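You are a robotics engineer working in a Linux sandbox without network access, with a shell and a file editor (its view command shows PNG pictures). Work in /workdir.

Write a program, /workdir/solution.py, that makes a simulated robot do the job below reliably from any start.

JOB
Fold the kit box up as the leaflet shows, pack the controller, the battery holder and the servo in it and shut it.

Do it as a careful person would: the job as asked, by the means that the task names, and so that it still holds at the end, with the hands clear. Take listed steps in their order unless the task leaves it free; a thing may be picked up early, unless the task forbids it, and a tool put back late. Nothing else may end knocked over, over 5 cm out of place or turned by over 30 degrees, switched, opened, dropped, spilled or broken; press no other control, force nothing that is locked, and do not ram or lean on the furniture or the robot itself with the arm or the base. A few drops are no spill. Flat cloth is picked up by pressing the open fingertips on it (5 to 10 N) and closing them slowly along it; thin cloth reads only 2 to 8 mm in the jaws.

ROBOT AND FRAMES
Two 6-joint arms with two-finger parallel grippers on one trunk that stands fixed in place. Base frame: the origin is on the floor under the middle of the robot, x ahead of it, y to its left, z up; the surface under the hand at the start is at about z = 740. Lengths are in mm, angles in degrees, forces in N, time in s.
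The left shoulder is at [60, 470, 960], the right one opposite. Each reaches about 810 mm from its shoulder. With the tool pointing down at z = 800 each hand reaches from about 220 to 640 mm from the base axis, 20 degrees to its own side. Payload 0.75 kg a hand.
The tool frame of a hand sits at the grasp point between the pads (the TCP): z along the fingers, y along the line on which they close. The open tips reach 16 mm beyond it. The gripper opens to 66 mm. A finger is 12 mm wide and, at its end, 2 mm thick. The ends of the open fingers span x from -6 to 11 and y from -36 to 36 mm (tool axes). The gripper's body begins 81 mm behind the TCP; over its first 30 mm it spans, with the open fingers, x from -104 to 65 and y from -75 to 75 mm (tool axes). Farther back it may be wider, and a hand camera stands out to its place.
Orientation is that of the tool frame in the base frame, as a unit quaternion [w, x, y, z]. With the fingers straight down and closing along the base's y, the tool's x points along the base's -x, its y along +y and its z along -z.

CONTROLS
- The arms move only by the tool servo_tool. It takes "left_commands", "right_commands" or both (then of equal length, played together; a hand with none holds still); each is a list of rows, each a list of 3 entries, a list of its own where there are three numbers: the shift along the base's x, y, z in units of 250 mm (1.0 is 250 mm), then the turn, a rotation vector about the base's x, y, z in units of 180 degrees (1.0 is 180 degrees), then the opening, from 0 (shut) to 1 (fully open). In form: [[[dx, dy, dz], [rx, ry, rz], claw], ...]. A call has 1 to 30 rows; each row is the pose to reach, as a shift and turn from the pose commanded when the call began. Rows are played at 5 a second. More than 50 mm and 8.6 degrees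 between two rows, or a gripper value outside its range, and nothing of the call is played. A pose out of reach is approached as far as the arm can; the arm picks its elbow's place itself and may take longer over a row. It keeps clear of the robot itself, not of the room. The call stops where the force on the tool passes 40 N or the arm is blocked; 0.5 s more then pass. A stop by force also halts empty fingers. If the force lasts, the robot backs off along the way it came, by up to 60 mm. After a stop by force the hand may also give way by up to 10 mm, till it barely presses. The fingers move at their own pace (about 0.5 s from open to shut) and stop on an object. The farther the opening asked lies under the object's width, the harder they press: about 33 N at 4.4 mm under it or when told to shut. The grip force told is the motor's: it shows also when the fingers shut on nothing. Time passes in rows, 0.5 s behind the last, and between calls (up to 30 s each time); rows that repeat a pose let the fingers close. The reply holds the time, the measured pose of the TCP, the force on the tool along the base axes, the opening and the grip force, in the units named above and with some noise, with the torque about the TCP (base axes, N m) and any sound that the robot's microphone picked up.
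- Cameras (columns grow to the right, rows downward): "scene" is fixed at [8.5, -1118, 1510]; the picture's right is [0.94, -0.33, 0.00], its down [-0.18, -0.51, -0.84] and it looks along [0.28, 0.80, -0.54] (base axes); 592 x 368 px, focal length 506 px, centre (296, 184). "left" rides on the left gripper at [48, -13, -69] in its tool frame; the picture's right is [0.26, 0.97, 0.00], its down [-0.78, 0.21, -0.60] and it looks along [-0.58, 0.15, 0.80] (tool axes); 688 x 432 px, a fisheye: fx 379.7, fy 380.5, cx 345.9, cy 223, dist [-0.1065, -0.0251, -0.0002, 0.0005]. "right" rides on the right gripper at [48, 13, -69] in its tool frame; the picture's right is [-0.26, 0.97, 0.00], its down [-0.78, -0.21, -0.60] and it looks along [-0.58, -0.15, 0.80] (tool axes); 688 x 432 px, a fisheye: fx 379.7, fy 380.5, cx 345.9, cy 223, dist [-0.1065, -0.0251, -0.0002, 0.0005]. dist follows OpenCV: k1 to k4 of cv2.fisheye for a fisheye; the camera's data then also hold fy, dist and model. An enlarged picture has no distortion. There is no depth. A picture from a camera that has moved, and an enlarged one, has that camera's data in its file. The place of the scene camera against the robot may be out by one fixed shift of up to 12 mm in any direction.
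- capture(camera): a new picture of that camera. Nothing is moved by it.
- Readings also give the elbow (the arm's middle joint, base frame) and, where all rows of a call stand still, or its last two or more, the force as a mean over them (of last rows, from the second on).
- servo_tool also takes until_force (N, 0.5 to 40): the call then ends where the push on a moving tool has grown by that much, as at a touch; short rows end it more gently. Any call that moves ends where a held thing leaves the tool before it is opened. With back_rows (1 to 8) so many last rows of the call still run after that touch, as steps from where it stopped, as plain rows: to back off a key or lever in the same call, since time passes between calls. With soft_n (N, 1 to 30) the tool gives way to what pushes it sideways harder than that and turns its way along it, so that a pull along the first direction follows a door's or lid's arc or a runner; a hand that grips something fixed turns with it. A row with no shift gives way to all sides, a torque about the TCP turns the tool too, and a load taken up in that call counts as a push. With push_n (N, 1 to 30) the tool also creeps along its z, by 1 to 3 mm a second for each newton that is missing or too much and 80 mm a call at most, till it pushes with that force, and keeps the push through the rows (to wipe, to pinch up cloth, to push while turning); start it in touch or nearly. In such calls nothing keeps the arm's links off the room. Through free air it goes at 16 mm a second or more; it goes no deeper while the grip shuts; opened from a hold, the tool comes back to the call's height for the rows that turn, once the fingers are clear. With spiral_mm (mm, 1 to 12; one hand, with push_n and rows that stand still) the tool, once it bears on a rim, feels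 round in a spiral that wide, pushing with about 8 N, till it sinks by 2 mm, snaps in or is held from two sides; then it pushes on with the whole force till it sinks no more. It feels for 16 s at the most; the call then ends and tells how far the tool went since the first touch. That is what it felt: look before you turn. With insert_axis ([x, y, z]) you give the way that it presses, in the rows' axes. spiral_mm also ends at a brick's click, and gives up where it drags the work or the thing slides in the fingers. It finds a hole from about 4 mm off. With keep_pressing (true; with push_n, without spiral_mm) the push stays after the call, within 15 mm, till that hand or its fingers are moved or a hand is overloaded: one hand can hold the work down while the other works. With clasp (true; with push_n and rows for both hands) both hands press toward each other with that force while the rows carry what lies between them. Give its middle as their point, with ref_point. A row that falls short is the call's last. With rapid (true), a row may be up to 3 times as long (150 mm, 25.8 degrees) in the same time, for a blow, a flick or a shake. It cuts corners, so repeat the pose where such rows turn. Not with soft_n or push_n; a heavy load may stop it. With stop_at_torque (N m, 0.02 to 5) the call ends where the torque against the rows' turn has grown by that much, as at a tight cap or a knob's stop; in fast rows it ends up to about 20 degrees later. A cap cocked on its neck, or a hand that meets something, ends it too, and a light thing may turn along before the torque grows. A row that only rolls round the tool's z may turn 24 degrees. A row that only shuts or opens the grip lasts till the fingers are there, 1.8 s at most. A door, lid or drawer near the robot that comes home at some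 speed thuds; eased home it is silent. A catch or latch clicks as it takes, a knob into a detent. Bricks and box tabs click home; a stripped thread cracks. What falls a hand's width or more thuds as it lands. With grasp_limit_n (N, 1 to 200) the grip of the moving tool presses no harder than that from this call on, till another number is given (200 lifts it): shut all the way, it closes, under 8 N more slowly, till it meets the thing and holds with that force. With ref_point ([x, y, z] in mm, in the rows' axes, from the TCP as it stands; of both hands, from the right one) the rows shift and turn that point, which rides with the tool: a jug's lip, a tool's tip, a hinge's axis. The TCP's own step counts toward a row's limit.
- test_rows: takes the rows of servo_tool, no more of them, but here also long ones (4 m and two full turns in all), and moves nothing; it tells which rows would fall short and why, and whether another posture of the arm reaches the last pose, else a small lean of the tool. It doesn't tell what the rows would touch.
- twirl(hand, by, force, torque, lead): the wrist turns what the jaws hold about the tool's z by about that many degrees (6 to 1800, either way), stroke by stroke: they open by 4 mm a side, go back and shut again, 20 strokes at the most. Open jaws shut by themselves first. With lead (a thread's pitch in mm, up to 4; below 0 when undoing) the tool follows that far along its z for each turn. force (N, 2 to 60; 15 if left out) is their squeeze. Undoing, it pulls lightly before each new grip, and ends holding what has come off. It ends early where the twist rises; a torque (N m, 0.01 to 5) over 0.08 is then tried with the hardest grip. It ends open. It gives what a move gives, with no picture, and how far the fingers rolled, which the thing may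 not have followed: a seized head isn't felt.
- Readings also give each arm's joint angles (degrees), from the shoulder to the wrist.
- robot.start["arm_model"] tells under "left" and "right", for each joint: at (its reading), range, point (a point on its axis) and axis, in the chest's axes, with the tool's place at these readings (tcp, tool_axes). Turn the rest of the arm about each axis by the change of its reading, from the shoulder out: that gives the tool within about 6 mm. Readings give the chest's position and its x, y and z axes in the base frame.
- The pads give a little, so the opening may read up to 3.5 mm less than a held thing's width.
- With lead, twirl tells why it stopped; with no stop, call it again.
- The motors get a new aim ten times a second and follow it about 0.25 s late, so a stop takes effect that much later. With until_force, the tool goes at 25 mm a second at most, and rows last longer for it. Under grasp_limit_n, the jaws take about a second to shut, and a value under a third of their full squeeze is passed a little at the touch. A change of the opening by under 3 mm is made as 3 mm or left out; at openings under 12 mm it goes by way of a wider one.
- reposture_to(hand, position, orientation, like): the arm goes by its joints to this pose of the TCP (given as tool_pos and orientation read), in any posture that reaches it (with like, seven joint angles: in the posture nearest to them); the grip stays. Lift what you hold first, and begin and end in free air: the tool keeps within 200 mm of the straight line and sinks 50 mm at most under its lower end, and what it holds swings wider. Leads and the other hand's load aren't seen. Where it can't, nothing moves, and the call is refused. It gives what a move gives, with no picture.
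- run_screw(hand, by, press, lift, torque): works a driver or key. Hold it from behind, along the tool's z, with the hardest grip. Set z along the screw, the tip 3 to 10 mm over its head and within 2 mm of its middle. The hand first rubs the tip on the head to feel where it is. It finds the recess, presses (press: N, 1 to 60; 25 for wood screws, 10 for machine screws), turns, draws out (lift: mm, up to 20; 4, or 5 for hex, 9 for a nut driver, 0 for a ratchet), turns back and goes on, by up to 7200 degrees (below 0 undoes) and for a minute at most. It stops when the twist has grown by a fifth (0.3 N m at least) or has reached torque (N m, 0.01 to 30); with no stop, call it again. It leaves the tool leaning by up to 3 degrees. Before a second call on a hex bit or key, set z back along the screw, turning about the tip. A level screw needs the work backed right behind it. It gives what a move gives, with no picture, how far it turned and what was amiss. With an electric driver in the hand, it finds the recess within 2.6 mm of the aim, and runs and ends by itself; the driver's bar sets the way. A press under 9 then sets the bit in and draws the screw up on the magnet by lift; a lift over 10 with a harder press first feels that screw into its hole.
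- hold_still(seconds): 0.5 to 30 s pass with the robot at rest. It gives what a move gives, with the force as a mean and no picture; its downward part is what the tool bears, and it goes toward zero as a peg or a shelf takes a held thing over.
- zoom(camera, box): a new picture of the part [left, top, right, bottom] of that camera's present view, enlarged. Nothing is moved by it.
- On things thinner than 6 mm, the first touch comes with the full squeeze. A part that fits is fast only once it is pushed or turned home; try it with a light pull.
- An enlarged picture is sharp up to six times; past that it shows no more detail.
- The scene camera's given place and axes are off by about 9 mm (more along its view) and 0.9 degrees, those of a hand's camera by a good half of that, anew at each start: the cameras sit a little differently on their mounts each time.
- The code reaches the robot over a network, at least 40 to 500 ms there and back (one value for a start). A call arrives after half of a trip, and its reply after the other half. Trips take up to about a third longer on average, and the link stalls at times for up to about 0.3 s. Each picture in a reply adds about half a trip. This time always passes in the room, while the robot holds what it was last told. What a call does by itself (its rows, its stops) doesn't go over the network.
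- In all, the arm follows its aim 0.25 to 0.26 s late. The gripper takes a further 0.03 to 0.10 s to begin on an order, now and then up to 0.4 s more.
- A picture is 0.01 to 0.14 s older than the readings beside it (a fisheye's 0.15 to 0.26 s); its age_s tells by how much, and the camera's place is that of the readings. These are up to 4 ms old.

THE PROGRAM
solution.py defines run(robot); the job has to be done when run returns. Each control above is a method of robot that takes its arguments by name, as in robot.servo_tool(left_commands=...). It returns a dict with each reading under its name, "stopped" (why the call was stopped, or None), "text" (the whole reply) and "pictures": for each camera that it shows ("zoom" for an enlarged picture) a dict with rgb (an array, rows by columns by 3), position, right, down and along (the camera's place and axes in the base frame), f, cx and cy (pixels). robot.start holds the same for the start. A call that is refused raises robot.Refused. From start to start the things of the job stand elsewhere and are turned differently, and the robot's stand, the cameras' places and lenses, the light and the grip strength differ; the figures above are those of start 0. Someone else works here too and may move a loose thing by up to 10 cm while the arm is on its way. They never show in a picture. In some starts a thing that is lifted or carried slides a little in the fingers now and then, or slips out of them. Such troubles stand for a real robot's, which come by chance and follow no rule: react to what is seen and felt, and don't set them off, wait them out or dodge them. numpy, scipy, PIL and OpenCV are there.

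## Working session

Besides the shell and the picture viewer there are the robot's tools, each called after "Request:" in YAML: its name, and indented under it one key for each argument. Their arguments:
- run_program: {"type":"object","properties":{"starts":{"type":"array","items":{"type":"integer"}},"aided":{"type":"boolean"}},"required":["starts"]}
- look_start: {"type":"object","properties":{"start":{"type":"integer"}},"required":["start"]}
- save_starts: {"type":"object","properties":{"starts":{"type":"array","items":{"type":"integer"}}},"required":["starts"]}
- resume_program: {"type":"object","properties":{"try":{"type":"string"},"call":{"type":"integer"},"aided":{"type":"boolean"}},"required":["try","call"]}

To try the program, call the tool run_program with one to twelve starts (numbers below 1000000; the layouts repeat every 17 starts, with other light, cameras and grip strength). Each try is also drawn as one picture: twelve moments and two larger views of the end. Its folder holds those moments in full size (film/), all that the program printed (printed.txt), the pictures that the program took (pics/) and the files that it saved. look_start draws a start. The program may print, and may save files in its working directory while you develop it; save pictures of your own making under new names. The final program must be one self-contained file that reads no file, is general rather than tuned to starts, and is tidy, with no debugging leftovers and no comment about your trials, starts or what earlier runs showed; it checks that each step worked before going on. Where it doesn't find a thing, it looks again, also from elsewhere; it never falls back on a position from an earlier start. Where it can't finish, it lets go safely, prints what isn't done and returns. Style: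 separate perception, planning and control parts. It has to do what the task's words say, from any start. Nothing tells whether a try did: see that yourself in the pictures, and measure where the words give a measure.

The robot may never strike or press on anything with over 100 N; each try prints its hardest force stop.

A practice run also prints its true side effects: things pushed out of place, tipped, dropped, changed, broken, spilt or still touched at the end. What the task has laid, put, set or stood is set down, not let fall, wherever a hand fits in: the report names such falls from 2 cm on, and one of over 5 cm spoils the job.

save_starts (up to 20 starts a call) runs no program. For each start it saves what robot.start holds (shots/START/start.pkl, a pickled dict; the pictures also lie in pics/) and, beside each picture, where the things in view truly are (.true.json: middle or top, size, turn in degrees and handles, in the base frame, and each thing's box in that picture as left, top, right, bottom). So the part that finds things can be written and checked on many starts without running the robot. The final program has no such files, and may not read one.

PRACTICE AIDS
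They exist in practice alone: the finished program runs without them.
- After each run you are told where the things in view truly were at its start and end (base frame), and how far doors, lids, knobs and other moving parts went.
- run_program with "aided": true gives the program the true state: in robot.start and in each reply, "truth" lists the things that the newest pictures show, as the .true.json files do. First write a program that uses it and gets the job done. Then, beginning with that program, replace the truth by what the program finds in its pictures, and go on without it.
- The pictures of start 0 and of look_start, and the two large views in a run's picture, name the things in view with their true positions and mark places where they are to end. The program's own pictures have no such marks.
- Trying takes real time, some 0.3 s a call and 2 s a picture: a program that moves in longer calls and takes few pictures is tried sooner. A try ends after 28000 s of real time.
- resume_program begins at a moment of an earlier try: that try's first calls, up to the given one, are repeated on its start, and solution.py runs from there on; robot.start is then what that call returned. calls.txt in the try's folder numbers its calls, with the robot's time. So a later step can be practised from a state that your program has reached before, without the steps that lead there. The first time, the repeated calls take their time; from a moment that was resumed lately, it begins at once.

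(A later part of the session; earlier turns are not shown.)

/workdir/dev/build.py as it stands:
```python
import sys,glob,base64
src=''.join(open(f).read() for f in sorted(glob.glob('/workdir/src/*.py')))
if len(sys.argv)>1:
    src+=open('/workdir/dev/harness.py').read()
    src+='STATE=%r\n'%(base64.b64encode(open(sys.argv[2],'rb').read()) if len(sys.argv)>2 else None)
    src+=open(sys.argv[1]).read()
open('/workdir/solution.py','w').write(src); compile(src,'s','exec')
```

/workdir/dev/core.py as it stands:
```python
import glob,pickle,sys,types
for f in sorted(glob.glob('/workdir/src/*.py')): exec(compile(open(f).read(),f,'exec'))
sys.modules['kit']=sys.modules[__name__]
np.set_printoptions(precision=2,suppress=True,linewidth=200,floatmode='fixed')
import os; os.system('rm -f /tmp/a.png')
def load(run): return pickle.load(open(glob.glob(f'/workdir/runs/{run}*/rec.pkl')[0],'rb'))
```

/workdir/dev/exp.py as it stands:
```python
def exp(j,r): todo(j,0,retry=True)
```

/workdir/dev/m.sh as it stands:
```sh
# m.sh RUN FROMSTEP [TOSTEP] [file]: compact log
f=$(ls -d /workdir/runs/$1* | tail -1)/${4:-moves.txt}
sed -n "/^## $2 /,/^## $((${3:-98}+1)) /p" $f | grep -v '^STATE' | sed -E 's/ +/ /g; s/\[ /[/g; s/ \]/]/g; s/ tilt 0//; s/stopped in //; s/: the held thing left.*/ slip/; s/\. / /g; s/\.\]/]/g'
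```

Request:
resume_program:
  try: "072_start19"
  call: 113
  aided: true

```text
start 19: the program ran to its end; ended at 319 s after 8 calls; force stops 1, the hardest at 40 N; side effects: kit box front is still touched; kit box inner is still touched; picture: runs/073_start19/film.png
truly, at the start (base frame, mm): kit box middle [347.0, 2.0, 741.0], turned 149.0 degrees; controller middle [461.0, 248.0, 750.0], turned -81.0 degrees; kit box inside top [346.0, 1.0, 743.0], turned 149.0 degrees; battery holder middle [335.0, 374.0, 750.0], turned 77.0 degrees; servo middle [294.0, 249.0, 750.0], turned -82.0 degrees; kit box right side middle [247.0, 63.0, 741.0], turned to 0.0 degrees (shut 90.0, open 0.0); kit box back wall middle [288.0, -93.0, 741.0], turned to -0.0 degrees (shut 90.0, open 0.0); kit box right back ear middle [189.0, -32.0, 741.0], turned to 0.0 degrees (shut 90.0, open 0.0); kit box front wall middle [405.0, 98.0, 741.0], turned to -0.0 degrees (shut 90.0, open 0.0); kit box right front ear middle [306.0, 159.0, 741.0], turned to -0.0 degrees (shut 90.0, open 0.0); kit box left side middle [447.0, -59.0, 741.0], turned to 0.0 degrees (shut 90.0, open 0.0); kit box wall top middle [420.0, 123.0, 741.0], turned to -0.0 degrees (shut 90.0, open 0.0); kit box left back ear middle [388.0, -154.0, 741.0], turned to 0.0 degrees (shut 90.0, open 0.0); kit box lid middle [232.0, -185.0, 741.0], turned to 0.0 degrees (shut 90.0, open 0.0); kit box right lid wing middle [140.0, -132.0, 741.0], turned to 0.0 degrees (shut 90.0, open 0.0); kit box inner wall middle [435.0, 147.0, 741.0], turned to -0.0 degrees (shut 90.0, open 0.0)
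truly, at the end (base frame, mm): kit box middle [400.0, -51.0, 741.0], turned 178.0 degrees; controller middle [461.0, 248.0, 750.0], turned -81.0 degrees; kit box inside top [400.0, -52.0, 743.0], turned 178.0 degrees; battery holder middle [335.0, 374.0, 750.0], turned 77.0 degrees; servo middle [294.0, 249.0, 750.0], turned -82.0 degrees; kit box wall top middle [403.0, 32.0, 792.0], turned to 90.5 degrees (shut 90.0, open 0.0); kit box inner wall middle [402.0, 29.0, 767.0], turned to 90.0 degrees (shut 90.0, open 0.0); kit box front wall middle [403.0, 36.0, 767.0], turned to 90.2 degrees (shut 90.0, open 0.0); kit box right front ear middle [340.0, 35.0, 767.0], turned to 89.8 degrees (shut 90.0, open 0.0); kit box left front ear middle [465.0, 30.0, 767.0], turned to 89.8 degrees (shut 90.0, open 0.0); kit box right lid wing middle [306.0, -270.0, 764.0], turned to 92.7 degrees (shut 90.0, open 0.0); kit box lid middle [392.0, -270.0, 744.0], turned to -0.9 degrees (shut 90.0, open 0.0); kit box right side middle [308.0, -48.0, 767.0], turned to 89.6 degrees (shut 90.0, open 0.0); kit box left side middle [491.0, -54.0, 767.0], turned to 90.2 degrees (shut 90.0, open 0.0); kit box lid flap middle [389.0, -372.0, 746.0], turned to 0.5 degrees (shut 90.0, open 0.0); kit box right back ear middle [334.0, -132.0, 767.0], turned to 88.9 degrees (shut 90.0, open 0.0)
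truly, parts that move: kit box right side turns from 90 (shut) to 0 (open) degrees: 0 at the start, -0.2 to 150.7 on the way, 89.6 at the end; kit box back wall turns from 90 (shut) to 0 (open) degrees: -0 at the start, -1 to 28.6 on the way, 0 at the end; kit box right back ear turns from 90 (shut) to 0 (open) degrees: 0 at the start, -44 to 152.6 on the way, 88.9 at the end; kit box front wall turns from 90 (shut) to 0 (open) degrees: -0 at the start, -0.1 to 90.6 on the way, 90.2 at the end; kit box right front ear turns from 90 (shut) to 0 (open) degrees: -0 at the start, -44 to 147.1 on the way, 89.8 at the end; kit box left side turns from 90 (shut) to 0 (open) degrees: 0 at the start, 0 to 158.7 on the way, 90.2 at the end; kit box wall top turns from 90 (shut) to 0 (open) degrees: -0 at the start, -0 to 96.8 on the way, 90.5 at the end; kit box left back ear turns from 90 (shut) to 0 (open) degrees: 0 at the start, -66.7 to 157 on the way, 91.4 at the end
```

```bash
cd /workdir && sh dev/m.sh 073 12 | cut -c1-200
```

```text
## 12 fold up the near wing
 114 t296 l [-10 84 31] e [0.2 0.4 2.2] F [-14 15 2] w8.4 28N
 115 t298 l [-2 93 27] e [-2 2.6 -0.6] F [11 -16 7] w8.4 28N
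 115 t298 r [3 -246 164] e [0.5 -1 -0.8] F [-3 -1 -10] w66.1 0N
 116 t300 r~ [-113 -203 168] e [-1.8 1.9 -1.5] F [7 12 0] w62.1 0N
[117] look r ok 138 0.64 [395.9 -45.8 -1.9] T400,-48,-3 back=1
 118 t307 r [-96 -222 106] e [0.6 -0.5 1.6] F [-1 0 -10] w2.0 28N
 120 t318 l [1 85 26] e [0.7 1.7 -1.4] F [-5 9 13] w8.4 28N
 120 t318 r [-63 -238 86] e [-0.5 -0.8 -1] F [-1 -3 -10] w65.8 0N
[121] look r ok 128 0.74 [397.5 -44.4 -1.7] T400,-51,-2 back=1 nw=94/93
END box [400, -51, 741] -2 front=90 top=90 inner=90 fs=90 ffe=90 ns=90 nfe=90 nbe=89 nw=93
```

```bash
cd /workdir && python3 dev/build.py dev/exp.py && cd dev && python3 dry2.py 5 16 2>&1 | cut -c1-160 | head -30
```

```text
== start 5
Traceback (most recent call last):
  File "/workdir/dev/dry2.py", line 66, in <module>
    step()
    ~~~~^^
  File "/workdir/src/e_job.py", line 290, in clear_away
    self.move_part("left", name, partial(targets, "left"), 44, 25)
    ~~~~~~~~~~~~~~^^^^^^^^^^^^^^^^^^^^^^^^^^^^^^^^^^^^^^^^^^^^^^^^
  File "/workdir/src/e_job.py", line 260, in move_part
    place = self.view_part(hand, name, expected, grip)
TypeError: Dry.view_part() takes 4 positional arguments but 5 were given
```

Request:
run_program:
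  starts: [33,22,20,25,26,29,31,32]
  aided: true

```text
start 33: the program ran to its end; ended at 509 s after 201 calls; force stops 1, the hardest at 40 N; side effects: none; picture: runs/074_start33/film.png
truly, at the start (base frame, mm): kit box middle [343.0, -264.0, 741.0], turned 162.0 degrees; controller middle [502.0, -17.0, 750.0], turned -128.0 degrees; kit box inside top [342.0, -265.0, 743.0], turned 162.0 degrees; battery holder middle [334.0, 173.0, 750.0], turned 164.0 degrees; servo middle [388.0, 7.0, 750.0], turned -43.0 degrees; kit box left side middle [454.0, -299.0, 741.0], turned to 0.0 degrees (shut 90.0, open 0.0); kit box left front ear middle [488.0, -192.0, 741.0], turned to -0.0 degrees (shut 90.0, open 0.0); kit box left back ear middle [420.0, -406.0, 741.0], turned to 0.0 degrees (shut 90.0, open 0.0); kit box front wall middle [377.0, -157.0, 741.0], turned to -0.0 degrees (shut 90.0, open 0.0); kit box back wall middle [309.0, -371.0, 741.0], turned to -0.0 degrees (shut 90.0, open 0.0); kit box wall top middle [386.0, -129.0, 741.0], turned to -0.0 degrees (shut 90.0, open 0.0); leaflet middle [701.0, -397.0, 873.0], turned -103.0 degrees; kit box inner wall middle [394.0, -102.0, 741.0], turned to -0.0 degrees (shut 90.0, open 0.0); kit box right front ear middle [265.0, -121.0, 741.0], turned to -0.0 degrees (shut 90.0, open 0.0); kit box right side middle [231.0, -228.0, 741.0], turned to 0.0 degrees (shut 90.0, open 0.0); kit box left lid wing middle [377.0, -508.0, 741.0], turned to 0.0 degrees (shut 90.0, open 0.0)
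truly, at the end (base frame, mm): kit box wall top middle [385.0, 58.0, 793.0], turned to 87.8 degrees (shut 90.0, open 0.0); kit box lid flap middle [384.0, 50.0, 772.0], turned to 87.3 degrees (shut 90.0, open 0.0); kit box inner wall middle [385.0, 54.0, 768.0], turned to 91.4 degrees (shut 90.0, open 0.0); kit box front wall middle [386.0, 61.0, 767.0], turned to 89.4 degrees (shut 90.0, open 0.0); kit box lid middle [374.0, -32.0, 793.0], turned to 92.4 degrees (shut 90.0, open 0.0); kit box right lid wing middle [289.0, -18.0, 773.0], turned to 92.5 degrees (shut 90.0, open 0.0); kit box right side middle [284.0, -13.0, 767.0], turned to 89.9 degrees (shut 90.0, open 0.0); kit box left side middle [466.0, -37.0, 767.0], turned to 90.1 degrees (shut 90.0, open 0.0); kit box back wall middle [364.0, -112.0, 767.0], turned to 87.5 degrees (shut 90.0, open 0.0); leaflet middle [701.0, -397.0, 873.0], turned -103.0 degrees
truly, parts that move: kit box left side turns from 90 (shut) to 0 (open) degrees: 0 at the start, 0 to 158.2 on the way, 90.1 at the end; kit box left front ear turns from 90 (shut) to 0 (open) degrees: -0 at the start, -69.4 to 149.5 on the way, 89.6 at the end; kit box left back ear turns from 90 (shut) to 0 (open) degrees: 0 at the start, -65.2 to 153.2 on the way, 89 at the end; kit box front wall turns from 90 (shut) to 0 (open) degrees: -0 at the start, -0 to 90.6 on the way, 89.4 at the end; kit box back wall turns from 90 (shut) to 0 (open) degrees: -0 at the start, -0.8 to 87.5 on the way, 87.5 at the end; kit box wall top turns from 90 (shut) to 0 (open) degrees: -0 at the start, -0 to 96.9 on the way, 87.8 at the end; kit box inner wall turns from 90 (shut) to 0 (open) degrees: -0 at the start, -0 to 103.6 on the way, 91.4 at the end; kit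 box right front ear turns from 90 (shut) to 0 (open) degrees: -0 at the start, -46.2 to 147.6 on the way, 89.6 at the end

start 22: the program ran to its end; ended at 529 s after 217 calls; force stops 1, the hardest at 40 N; side effects: none; picture: runs/074_start22/film.png
truly, at the start (base frame, mm): kit box middle [400.0, -238.0, 741.0], turned 151.0 degrees; controller middle [506.0, -9.0, 750.0], turned -158.0 degrees; kit box inside top [400.0, -239.0, 743.0], turned 151.0 degrees; battery holder middle [338.0, 175.0, 750.0], turned -144.0 degrees; servo middle [453.0, 95.0, 750.0], turned -124.0 degrees; kit box right side middle [298.0, -181.0, 741.0], turned to 0.0 degrees (shut 90.0, open 0.0); kit box back wall middle [347.0, -336.0, 741.0], turned to -0.0 degrees (shut 90.0, open 0.0); kit box right back ear middle [244.0, -279.0, 741.0], turned to 0.0 degrees (shut 90.0, open 0.0); kit box front wall middle [454.0, -139.0, 741.0], turned to -0.0 degrees (shut 90.0, open 0.0); kit box right front ear middle [352.0, -83.0, 741.0], turned to -0.0 degrees (shut 90.0, open 0.0); kit box wall top middle [468.0, -114.0, 741.0], turned to -0.0 degrees (shut 90.0, open 0.0); kit box left side middle [503.0, -294.0, 741.0], turned to 0.0 degrees (shut 90.0, open 0.0); kit box inner wall middle [482.0, -89.0, 741.0], turned to -0.0 degrees (shut 90.0, open 0.0); kit box left back ear middle [449.0, -392.0, 741.0], turned to 0.0 degrees (shut 90.0, open 0.0); kit box left front ear middle [557.0, -195.0, 741.0], turned to -0.0 degrees (shut 90.0, open 0.0); kit box lid middle [295.0, -430.0, 741.0], turned to 0.0 degrees (shut 90.0, open 0.0)
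truly, at the end (base frame, mm): kit box wall top middle [391.0, 52.0, 793.0], turned to 89.2 degrees (shut 90.0, open 0.0); kit box lid flap middle [389.0, 44.0, 774.0], turned to 87.9 degrees (shut 90.0, open 0.0); kit box front wall middle [391.0, 55.0, 767.0], turned to 89.4 degrees (shut 90.0, open 0.0); kit box lid middle [378.0, -38.0, 794.0], turned to 91.7 degrees (shut 90.0, open 0.0); kit box right lid wing middle [293.0, -22.0, 774.0], turned to 92.8 degrees (shut 90.0, open 0.0); kit box right side middle [288.0, -18.0, 767.0], turned to 90.1 degrees (shut 90.0, open 0.0); kit box left side middle [470.0, -43.0, 767.0], turned to 90.0 degrees (shut 90.0, open 0.0); kit box back wall middle [367.0, -117.0, 767.0], turned to 87.5 degrees (shut 90.0, open 0.0); leaflet middle [750.0, -339.0, 873.0], turned -96.0 degrees
truly, parts that move: kit box right side turns from 90 (shut) to 0 (open) degrees: 0 at the start, 0 to 155.3 on the way, 90.1 at the end; kit box back wall turns from 90 (shut) to 0 (open) degrees: -0 at the start, -0.2 to 87.5 on the way, 87.5 at the end; kit box right back ear turns from 90 (shut) to 0 (open) degrees: 0 at the start, -60.3 to 154.5 on the way, 89.9 at the end; kit box front wall turns from 90 (shut) to 0 (open) degrees: -0 at the start, -0.1 to 90.5 on the way, 89.4 at the end; kit box right front ear turns from 90 (shut) to 0 (open) degrees: -0 at the start, -60.3 to 151.1 on the way, 89.6 at the end; kit box wall top turns from 90 (shut) to 0 (open) degrees: -0 at the start, -0 to 97.7 on the way, 89.2 at the end; kit box left side turns from 90 (shut) to 0 (open) degrees: 0 at the start, 0 to 158.3 on the way, 90 at the end; kit box inner wall turns from 90 (shut) to 0 (open) degrees: -0 at the start, -0 to 100.6 on the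 way, 90 at the end
Could not raise the other side: stopped in row 15 (right hand): the force on the tool passed its limit at 40 N (the readings are from after the stop); the commanded pose is now the measured one.

start 20: the program ran to its end; ended at 467 s after 189 calls; force stops 0; side effects: none; picture: runs/074_start20/film.png
truly, at the start (base frame, mm): kit box middle [393.0, -184.0, 741.0], turned 153.0 degrees; controller middle [292.0, 254.0, 750.0], turned -154.0 degrees; kit box inside top [392.0, -186.0, 743.0], turned 153.0 degrees; battery holder middle [555.0, 142.0, 750.0], turned 69.0 degrees; servo middle [345.0, 71.0, 750.0], turned 154.0 degrees; kit box right front ear middle [338.0, -32.0, 741.0], turned to -0.0 degrees (shut 90.0, open 0.0); kit box right side middle [288.0, -132.0, 741.0], turned to 0.0 degrees (shut 90.0, open 0.0); kit box front wall middle [443.0, -84.0, 741.0], turned to -0.0 degrees (shut 90.0, open 0.0); kit box wall top middle [456.0, -58.0, 741.0], turned to -0.0 degrees (shut 90.0, open 0.0); kit box inner wall middle [468.0, -33.0, 741.0], turned to -0.0 degrees (shut 90.0, open 0.0); kit box right back ear middle [238.0, -232.0, 741.0], turned to 0.0 degrees (shut 90.0, open 0.0); kit box back wall middle [342.0, -285.0, 741.0], turned to -0.0 degrees (shut 90.0, open 0.0); kit box left front ear middle [548.0, -136.0, 741.0], turned to -0.0 degrees (shut 90.0, open 0.0); kit box left side middle [497.0, -237.0, 741.0], turned to 0.0 degrees (shut 90.0, open 0.0); kit box left back ear middle [447.0, -337.0, 741.0], turned to 0.0 degrees (shut 90.0, open 0.0); kit box right lid wing middle [198.0, -336.0, 741.0], turned to 0.0 degrees (shut 90.0, open 0.0)
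truly, at the end (base frame, mm): kit box wall top middle [384.0, 44.0, 793.0], turned to 87.9 degrees (shut 90.0, open 0.0); kit box lid flap middle [383.0, 35.0, 772.0], turned to 87.4 degrees (shut 90.0, open 0.0); kit box inner wall middle [384.0, 40.0, 768.0], turned to 91.2 degrees (shut 90.0, open 0.0); kit box front wall middle [385.0, 47.0, 767.0], turned to 89.4 degrees (shut 90.0, open 0.0); kit box lid middle [371.0, -46.0, 793.0], turned to 92.3 degrees (shut 90.0, open 0.0); kit box right lid wing middle [286.0, -30.0, 773.0], turned to 92.9 degrees (shut 90.0, open 0.0); kit box right side middle [281.0, -26.0, 767.0], turned to 89.9 degrees (shut 90.0, open 0.0); kit box left side middle [462.0, -53.0, 767.0], turned to 89.9 degrees (shut 90.0, open 0.0); kit box back wall middle [359.0, -126.0, 767.0], turned to 87.6 degrees (shut 90.0, open 0.0); leaflet middle [718.0, -147.0, 873.0], turned -101.0 degrees
truly, parts that move: kit box right front ear turns from 90 (shut) to 0 (open) degrees: -0 at the start, -64.6 to 150.2 on the way, 89.6 at the end; kit box right side turns from 90 (shut) to 0 (open) degrees: 0 at the start, -0.2 to 156.6 on the way, 89.9 at the end; kit box front wall turns from 90 (shut) to 0 (open) degrees: -0 at the start, -0 to 90.6 on the way, 89.4 at the end; kit box wall top turns from 90 (shut) to 0 (open) degrees: -0 at the start, -0 to 97.9 on the way, 87.9 at the end; kit box inner wall turns from 90 (shut) to 0 (open) degrees: -0 at the start, -0 to 103.5 on the way, 91.2 at the end; kit box right back ear turns from 90 (shut) to 0 (open) degrees: 0 at the start, -64.5 to 154.5 on the way, 90 at the end; kit box back wall turns from 90 (shut) to 0 (open) degrees: -0 at the start, -0.6 to 87.6 on the way, 87.6 at the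 end; kit box left front ear turns from 90 (shut) to 0 (open) degrees: -0 at the start, -66 to 149.7 on the way, 89.6 at the end
Could not pack the servo: the left hand has shut on 0 mm, not on 40 mm.

start 25: the program ran to its end; ended at 66 s after 65 calls; force stops 0; side effects: none; picture: runs/074_start25/film.png
truly, at the start (base frame, mm): kit box middle [362.0, -173.0, 741.0], turned 147.0 degrees; controller middle [447.0, 92.0, 750.0], turned 21.0 degrees; kit box inside top [361.0, -174.0, 743.0], turned 147.0 degrees; battery holder middle [294.0, 80.0, 750.0], turned -84.0 degrees; servo middle [460.0, 180.0, 750.0], turned -112.0 degrees; kit box right side middle [263.0, -110.0, 741.0], turned to 0.0 degrees (shut 90.0, open 0.0); kit box back wall middle [301.0, -267.0, 741.0], turned to -0.0 degrees (shut 90.0, open 0.0); kit box right back ear middle [203.0, -204.0, 741.0], turned to 0.0 degrees (shut 90.0, open 0.0); kit box front wall middle [422.0, -78.0, 741.0], turned to -0.0 degrees (shut 90.0, open 0.0); kit box right front ear middle [324.0, -15.0, 741.0], turned to -0.0 degrees (shut 90.0, open 0.0); kit box wall top middle [438.0, -54.0, 741.0], turned to -0.0 degrees (shut 90.0, open 0.0); kit box left side middle [460.0, -236.0, 741.0], turned to 0.0 degrees (shut 90.0, open 0.0); kit box inner wall middle [453.0, -30.0, 741.0], turned to -0.0 degrees (shut 90.0, open 0.0); kit box left back ear middle [400.0, -330.0, 741.0], turned to 0.0 degrees (shut 90.0, open 0.0); kit box lid middle [243.0, -358.0, 741.0], turned to 0.0 degrees (shut 90.0, open 0.0); kit box right lid wing middle [152.0, -303.0, 741.0], turned to 0.0 degrees (shut 90.0, open 0.0)
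truly, at the end (base frame, mm): kit box middle [362.0, -173.0, 741.0], turned 147.0 degrees; controller middle [447.0, 92.0, 750.0], turned 21.0 degrees; kit box inside top [361.0, -174.0, 743.0], turned 147.0 degrees; battery holder middle [294.0, 80.0, 750.0], turned -84.0 degrees; servo middle [460.0, 180.0, 750.0], turned -112.0 degrees; kit box left back ear middle [400.0, -330.0, 741.0], turned to 0.0 degrees (shut 90.0, open 0.0); kit box back wall middle [301.0, -267.0, 741.0], turned to -0.0 degrees (shut 90.0, open 0.0); kit box left side middle [460.0, -236.0, 741.0], turned to 0.0 degrees (shut 90.0, open 0.0); kit box right front ear middle [324.0, -15.0, 741.0], turned to -0.0 degrees (shut 90.0, open 0.0); kit box left lid wing middle [332.0, -418.0, 741.0], turned to 0.0 degrees (shut 90.0, open 0.0); kit box lid middle [243.0, -358.0, 741.0], turned to 0.0 degrees (shut 90.0, open 0.0); kit box inner wall middle [453.0, -30.0, 741.0], turned to -0.0 degrees (shut 90.0, open 0.0); kit box wall top middle [438.0, -54.0, 741.0], turned to -0.0 degrees (shut 90.0, open 0.0); kit box front wall middle [422.0, -78.0, 741.0], turned to -0.0 degrees (shut 90.0, open 0.0); kit box right back ear middle [203.0, -204.0, 741.0], turned to 0.0 degrees (shut 90.0, open 0.0); kit box right lid wing middle [152.0, -303.0, 741.0], turned to 0.0 degrees (shut 90.0, open 0.0)
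truly, parts that move: kit box right side turns from 90 (shut) to 0 (open) degrees: 0 at the start, 0 to 0 on the way, 0 at the end; kit box back wall turns from 90 (shut) to 0 (open) degrees: -0 at the start, -0 to -0 on the way, -0 at the end; kit box right back ear turns from 90 (shut) to 0 (open) degrees: 0 at the start, 0 to 0 on the way, 0 at the end; kit box front wall turns from 90 (shut) to 0 (open) degrees: -0 at the start, -0 to -0 on the way, -0 at the end; kit box right front ear turns from 90 (shut) to 0 (open) degrees: -0 at the start, -0 to -0 on the way, -0 at the end; kit box wall top turns from 90 (shut) to 0 (open) degrees: -0 at the start, -0 to -0 on the way, -0 at the end; kit box left side turns from 90 (shut) to 0 (open) degrees: 0 at the start, 0 to 0 on the way, 0 at the end; kit box inner wall turns from 90 (shut) to 0 (open) degrees: -0 at the start, -0 to -0 on the way, -0 at the end
Could not find the box: it does not show.
Could not find the box: it does not show.
Could not find the box: it does not show.
Could not find the box: it does not show.
Could not find the box: it does not show.

start 26: the program ran to its end; ended at 494 s after 223 calls; force stops 2, the hardest at 40 N; side effects: none; picture: runs/074_start26/film.png
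truly, at the start (base frame, mm): kit box middle [403.0, -67.0, 741.0], turned 149.0 degrees; controller middle [574.0, 138.0, 750.0], turned -57.0 degrees; kit box inside top [402.0, -69.0, 743.0], turned 149.0 degrees; battery holder middle [306.0, 254.0, 750.0], turned 123.0 degrees; servo middle [540.0, 282.0, 750.0], turned 123.0 degrees; kit box back wall middle [345.0, -164.0, 741.0], turned to -0.0 degrees (shut 90.0, open 0.0); kit box right back ear middle [245.0, -103.0, 741.0], turned to 0.0 degrees (shut 90.0, open 0.0); kit box right side middle [302.0, -7.0, 741.0], turned to 0.0 degrees (shut 90.0, open 0.0); kit box left back ear middle [446.0, -223.0, 741.0], turned to 0.0 degrees (shut 90.0, open 0.0); kit box left side middle [503.0, -127.0, 741.0], turned to 0.0 degrees (shut 90.0, open 0.0); kit box lid middle [290.0, -255.0, 741.0], turned to -0.0 degrees (shut 90.0, open 0.0); kit box front wall middle [460.0, 29.0, 741.0], turned to -0.0 degrees (shut 90.0, open 0.0); kit box right lid wing middle [197.0, -204.0, 741.0], turned to 0.0 degrees (shut 90.0, open 0.0); kit box right front ear middle [360.0, 89.0, 741.0], turned to -0.0 degrees (shut 90.0, open 0.0); kit box wall top middle [475.0, 54.0, 741.0], turned to -0.0 degrees (shut 90.0, open 0.0); kit box left lid wing middle [380.0, -313.0, 741.0], turned to 0.0 degrees (shut 90.0, open 0.0)
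truly, at the end (base frame, mm): kit box middle [387.0, -25.0, 741.0], turned 173.0 degrees; controller middle [378.0, -62.0, 753.0], turned 172.0 degrees; kit box inside top [387.0, -27.0, 743.0], turned 173.0 degrees; battery holder middle [354.0, 8.0, 753.0], turned 172.0 degrees; servo middle [425.0, -2.0, 753.0], turned 83.0 degrees; kit box lid flap middle [353.0, -300.0, 837.0], turned to 81.5 degrees (shut 90.0, open 0.0); kit box lid middle [361.0, -234.0, 780.0], turned to 24.4 degrees (shut 90.0, open 0.0); kit box left lid wing middle [447.0, -239.0, 799.0], turned to 92.6 degrees (shut 90.0, open 0.0); kit box right side middle [296.0, -14.0, 767.0], turned to 88.9 degrees (shut 90.0, open 0.0); kit box right lid wing middle [276.0, -218.0, 799.0], turned to 92.6 degrees (shut 90.0, open 0.0); kit box right back ear middle [312.0, -107.0, 768.0], turned to 74.7 degrees (shut 90.0, open 0.0); kit box wall top middle [398.0, 57.0, 793.0], turned to 84.3 degrees (shut 90.0, open 0.0); kit box inner wall middle [397.0, 54.0, 768.0], turned to 94.9 degrees (shut 90.0, open 0.0); kit box front wall middle [398.0, 61.0, 767.0], turned to 89.5 degrees (shut 90.0, open 0.0); kit box back wall middle [373.0, -137.0, 742.0], turned to 2.2 degrees (shut 90.0, open 0.0); kit box left back ear middle [439.0, -120.0, 767.0], turned to 80.8 degrees (shut 90.0, open 0.0)
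truly, parts that move: kit box back wall turns from 90 (shut) to 0 (open) degrees: -0 at the start, -0.6 to 30.1 on the way, 2.2 at the end; kit box right back ear turns from 90 (shut) to 0 (open) degrees: 0 at the start, -39.5 to 154.5 on the way, 74.7 at the end; kit box right side turns from 90 (shut) to 0 (open) degrees: 0 at the start, 0 to 149.6 on the way, 88.9 at the end; kit box left back ear turns from 90 (shut) to 0 (open) degrees: 0 at the start, -66.5 to 156 on the way, 80.8 at the end; kit box left side turns from 90 (shut) to 0 (open) degrees: 0 at the start, -0.3 to 158.4 on the way, 90.2 at the end; kit box lid turns from 90 (shut) to 0 (open) degrees: -0 at the start, -3.7 to 24.5 on the way, 24.4 at the end; kit box front wall turns from 90 (shut) to 0 (open) degrees: -0 at the start, -0.1 to 91.9 on the way, 89.5 at the end; kit box right lid wing turns from 90 (shut) to 0 (open) degrees: 0 at the start, 0 to 122.3 on the way, 92.6 at the end
Could not roll in the front wall: stopped in row 17 (left hand): the force on the tool passed its limit at 40 N (the readings are from after the stop); the commanded pose is now the measured one.
Could not roll in the front wall: stopped in row 7 (left hand): the force on the tool passed its limit at 40 N (the readings are from after the stop); the commanded pose is now the measured one.

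start 29: the program ran to its end; ended at 452 s after 179 calls; force stops 0; side effects: none; picture: runs/074_start29/film.png
truly, at the start (base frame, mm): kit box middle [299.0, -87.0, 741.0], turned 175.0 degrees; controller middle [420.0, 188.0, 750.0], turned -179.0 degrees; kit box inside top [299.0, -88.0, 743.0], turned 175.0 degrees; battery holder middle [296.0, 191.0, 750.0], turned 136.0 degrees; servo middle [334.0, 306.0, 750.0], turned 135.0 degrees; kit box front wall middle [310.0, 25.0, 741.0], turned to -0.0 degrees (shut 90.0, open 0.0); kit box wall top middle [312.0, 54.0, 741.0], turned to -0.0 degrees (shut 90.0, open 0.0); kit box right side middle [183.0, -76.0, 741.0], turned to 0.0 degrees (shut 90.0, open 0.0); kit box right front ear middle [193.0, 36.0, 741.0], turned to -0.0 degrees (shut 90.0, open 0.0); kit box inner wall middle [315.0, 82.0, 741.0], turned to -0.0 degrees (shut 90.0, open 0.0); kit box left side middle [416.0, -97.0, 741.0], turned to 0.0 degrees (shut 90.0, open 0.0); kit box back wall middle [289.0, -198.0, 741.0], turned to -0.0 degrees (shut 90.0, open 0.0); kit box left front ear middle [426.0, 15.0, 741.0], turned to -0.0 degrees (shut 90.0, open 0.0); kit box right back ear middle [173.0, -187.0, 741.0], turned to 0.0 degrees (shut 90.0, open 0.0); kit box left back ear middle [406.0, -209.0, 741.0], turned to 0.0 degrees (shut 90.0, open 0.0); kit box lid middle [279.0, -305.0, 741.0], turned to 0.0 degrees (shut 90.0, open 0.0)
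truly, at the end (base frame, mm): kit box wall top middle [386.0, 53.0, 793.0], turned to 87.7 degrees (shut 90.0, open 0.0); kit box lid flap middle [385.0, 45.0, 768.0], turned to 88.6 degrees (shut 90.0, open 0.0); kit box inner wall middle [386.0, 49.0, 768.0], turned to 91.5 degrees (shut 90.0, open 0.0); kit box front wall middle [387.0, 56.0, 767.0], turned to 89.4 degrees (shut 90.0, open 0.0); kit box lid middle [374.0, -35.0, 791.0], turned to 91.5 degrees (shut 90.0, open 0.0); kit box right lid wing middle [289.0, -21.0, 771.0], turned to 92.7 degrees (shut 90.0, open 0.0); kit box right side middle [284.0, -18.0, 767.0], turned to 89.3 degrees (shut 90.0, open 0.0); kit box left lid wing middle [460.0, -44.0, 771.0], turned to 91.5 degrees (shut 90.0, open 0.0); kit box left side middle [466.0, -42.0, 767.0], turned to 90.0 degrees (shut 90.0, open 0.0); kit box back wall middle [364.0, -116.0, 767.0], turned to 89.7 degrees (shut 90.0, open 0.0); leaflet middle [665.0, -189.0, 873.0], turned -103.0 degrees
truly, parts that move: kit box front wall turns from 90 (shut) to 0 (open) degrees: -0 at the start, -0 to 90.6 on the way, 89.4 at the end; kit box wall top turns from 90 (shut) to 0 (open) degrees: -0 at the start, -0 to 96.1 on the way, 87.7 at the end; kit box right side turns from 90 (shut) to 0 (open) degrees: 0 at the start, -0.1 to 149.4 on the way, 89.3 at the end; kit box right front ear turns from 90 (shut) to 0 (open) degrees: -0 at the start, -39.1 to 93.2 on the way, 89.6 at the end; kit box inner wall turns from 90 (shut) to 0 (open) degrees: -0 at the start, -0 to 100.3 on the way, 91.5 at the end; kit box left side turns from 90 (shut) to 0 (open) degrees: 0 at the start, 0 to 158.5 on the way, 90 at the end; kit box back wall turns from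 90 (shut) to 0 (open) degrees: -0 at the start, -0.4 to 89.7 on the way, 89.7 at the end; kit box left front ear turns from 90 (shut) to 0 (open) degrees: -0 at the start, -70.5 to 150.9 on the way, 89.6 at the end

start 31: the program ran to its end; ended at 445 s after 183 calls; force stops 0; side effects: none; picture: runs/074_start31/film.png
truly, at the start (base frame, mm): kit box middle [388.0, -5.0, 741.0], turned 162.0 degrees; controller middle [630.0, 164.0, 750.0], turned 20.0 degrees; kit box inside top [388.0, -7.0, 743.0], turned 162.0 degrees; battery holder middle [434.0, 233.0, 750.0], turned -120.0 degrees; servo middle [321.0, 323.0, 750.0], turned 115.0 degrees; kit box right side middle [277.0, 31.0, 741.0], turned to 0.0 degrees (shut 90.0, open 0.0); kit box right back ear middle [243.0, -76.0, 741.0], turned to 0.0 degrees (shut 90.0, open 0.0); kit box back wall middle [354.0, -112.0, 741.0], turned to -0.0 degrees (shut 90.0, open 0.0); kit box inner wall middle [440.0, 157.0, 741.0], turned to -0.0 degrees (shut 90.0, open 0.0); kit box right front ear middle [311.0, 138.0, 741.0], turned to -0.0 degrees (shut 90.0, open 0.0); kit box right lid wing middle [219.0, -184.0, 741.0], turned to 0.0 degrees (shut 90.0, open 0.0); kit box wall top middle [431.0, 130.0, 741.0], turned to -0.0 degrees (shut 90.0, open 0.0); kit box front wall middle [422.0, 102.0, 741.0], turned to -0.0 degrees (shut 90.0, open 0.0); kit box lid middle [321.0, -214.0, 741.0], turned to 0.0 degrees (shut 90.0, open 0.0); kit box left side middle [500.0, -41.0, 741.0], turned to 0.0 degrees (shut 90.0, open 0.0); kit box left back ear middle [466.0, -147.0, 741.0], turned to 0.0 degrees (shut 90.0, open 0.0)
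truly, at the end (base frame, mm): kit box wall top middle [388.0, 54.0, 793.0], turned to 89.9 degrees (shut 90.0, open 0.0); kit box lid flap middle [387.0, 46.0, 771.0], turned to 87.1 degrees (shut 90.0, open 0.0); kit box inner wall middle [388.0, 50.0, 767.0], turned to 89.3 degrees (shut 90.0, open 0.0); kit box front wall middle [389.0, 57.0, 767.0], turned to 89.4 degrees (shut 90.0, open 0.0); kit box lid middle [376.0, -36.0, 792.0], turned to 92.6 degrees (shut 90.0, open 0.0); kit box right lid wing middle [291.0, -20.0, 772.0], turned to 92.0 degrees (shut 90.0, open 0.0); kit box right side middle [286.0, -16.0, 767.0], turned to 90.1 degrees (shut 90.0, open 0.0); kit box left side middle [467.0, -41.0, 767.0], turned to 90.2 degrees (shut 90.0, open 0.0); kit box back wall middle [364.0, -115.0, 767.0], turned to 87.5 degrees (shut 90.0, open 0.0); leaflet middle [700.0, -183.0, 873.0], turned -81.0 degrees
truly, parts that move: kit box right side turns from 90 (shut) to 0 (open) degrees: 0 at the start, -0.2 to 154.8 on the way, 90.1 at the end; kit box right back ear turns from 90 (shut) to 0 (open) degrees: 0 at the start, -58.6 to 154 on the way, 89.3 at the end; kit box back wall turns from 90 (shut) to 0 (open) degrees: -0 at the start, -0.5 to 87.5 on the way, 87.5 at the end; kit box inner wall turns from 90 (shut) to 0 (open) degrees: -0 at the start, -0 to 104.1 on the way, 89.3 at the end; kit box right front ear turns from 90 (shut) to 0 (open) degrees: -0 at the start, -58.6 to 150.5 on the way, 89.6 at the end; kit box right lid wing turns from 90 (shut) to 0 (open) degrees: 0 at the start, 0 to 113.2 on the way, 92 at the end; kit box wall top turns from 90 (shut) to 0 (open) degrees: -0 at the start, -0 to 97.5 on the way, 89.9 at the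 end; kit box front wall turns from 90 (shut) to 0 (open) degrees: -0 at the start, -0 to 90.5 on the way, 89.4 at the end

start 32: the program ran to its end; ended at 503 s after 201 calls; force stops 0; side effects: none; picture: runs/074_start32/film.png
truly, at the start (base frame, mm): kit box middle [326.0, -215.0, 741.0], turned -152.0 degrees; controller middle [482.0, 69.0, 750.0], turned -122.0 degrees; kit box inside top [327.0, -217.0, 743.0], turned -152.0 degrees; battery holder middle [319.0, 242.0, 750.0], turned -173.0 degrees; servo middle [372.0, 62.0, 750.0], turned -17.0 degrees; kit box left side middle [429.0, -160.0, 741.0], turned to 0.0 degrees (shut 90.0, open 0.0); kit box left front ear middle [376.0, -61.0, 741.0], turned to -0.0 degrees (shut 90.0, open 0.0); kit box front wall middle [273.0, -116.0, 741.0], turned to -0.0 degrees (shut 90.0, open 0.0); kit box left back ear middle [482.0, -259.0, 741.0], turned to 0.0 degrees (shut 90.0, open 0.0); kit box back wall middle [379.0, -314.0, 741.0], turned to -0.0 degrees (shut 90.0, open 0.0); kit box wall top middle [259.0, -91.0, 741.0], turned to -0.0 degrees (shut 90.0, open 0.0); kit box inner wall middle [246.0, -66.0, 741.0], turned to -0.0 degrees (shut 90.0, open 0.0); kit box right side middle [223.0, -271.0, 741.0], turned to 0.0 degrees (shut 90.0, open 0.0); kit box right front ear middle [170.0, -171.0, 741.0], turned to -0.0 degrees (shut 90.0, open 0.0); kit box right back ear middle [275.0, -369.0, 741.0], turned to 0.0 degrees (shut 90.0, open 0.0); kit box left lid wing middle [525.0, -361.0, 741.0], turned to 0.0 degrees (shut 90.0, open 0.0)
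truly, at the end (base frame, mm): kit box wall top middle [385.0, 53.0, 793.0], turned to 88.4 degrees (shut 90.0, open 0.0); kit box lid flap middle [384.0, 45.0, 770.0], turned to 86.9 degrees (shut 90.0, open 0.0); kit box inner wall middle [385.0, 49.0, 768.0], turned to 90.8 degrees (shut 90.0, open 0.0); kit box front wall middle [386.0, 56.0, 767.0], turned to 89.4 degrees (shut 90.0, open 0.0); kit box lid middle [374.0, -37.0, 792.0], turned to 92.8 degrees (shut 90.0, open 0.0); kit box right lid wing middle [289.0, -23.0, 772.0], turned to 92.7 degrees (shut 90.0, open 0.0); kit box right side middle [285.0, -19.0, 767.0], turned to 90.1 degrees (shut 90.0, open 0.0); kit box left lid wing middle [460.0, -44.0, 772.0], turned to 92.7 degrees (shut 90.0, open 0.0); kit box left side middle [466.0, -41.0, 767.0], turned to 90.1 degrees (shut 90.0, open 0.0); kit box back wall middle [365.0, -117.0, 767.0], turned to 87.6 degrees (shut 90.0, open 0.0); leaflet middle [685.0, -209.0, 873.0], turned -79.0 degrees
truly, parts that move: kit box left side turns from 90 (shut) to 0 (open) degrees: 0 at the start, 0 to 158.4 on the way, 90.1 at the end; kit box left front ear turns from 90 (shut) to 0 (open) degrees: -0 at the start, -70.4 to 149.4 on the way, 89.6 at the end; kit box front wall turns from 90 (shut) to 0 (open) degrees: -0 at the start, -0.1 to 90.5 on the way, 89.4 at the end; kit box left back ear turns from 90 (shut) to 0 (open) degrees: 0 at the start, -65.8 to 156.3 on the way, 90.8 at the end; kit box back wall turns from 90 (shut) to 0 (open) degrees: -0 at the start, -0.8 to 87.6 on the way, 87.6 at the end; kit box wall top turns from 90 (shut) to 0 (open) degrees: -0 at the start, -0 to 97.8 on the way, 88.4 at the end; kit box inner wall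 turns from 90 (shut) to 0 (open) degrees: -0 at the start, -0 to 101.3 on the way, 90.8 at the end; kit box right side turns from 90 (shut) to 0 (open) degrees: 0 at the start, 0 to 154.6 on the way, 90.1 at the end
Could not fold up the near wing: it leans outwards.
```

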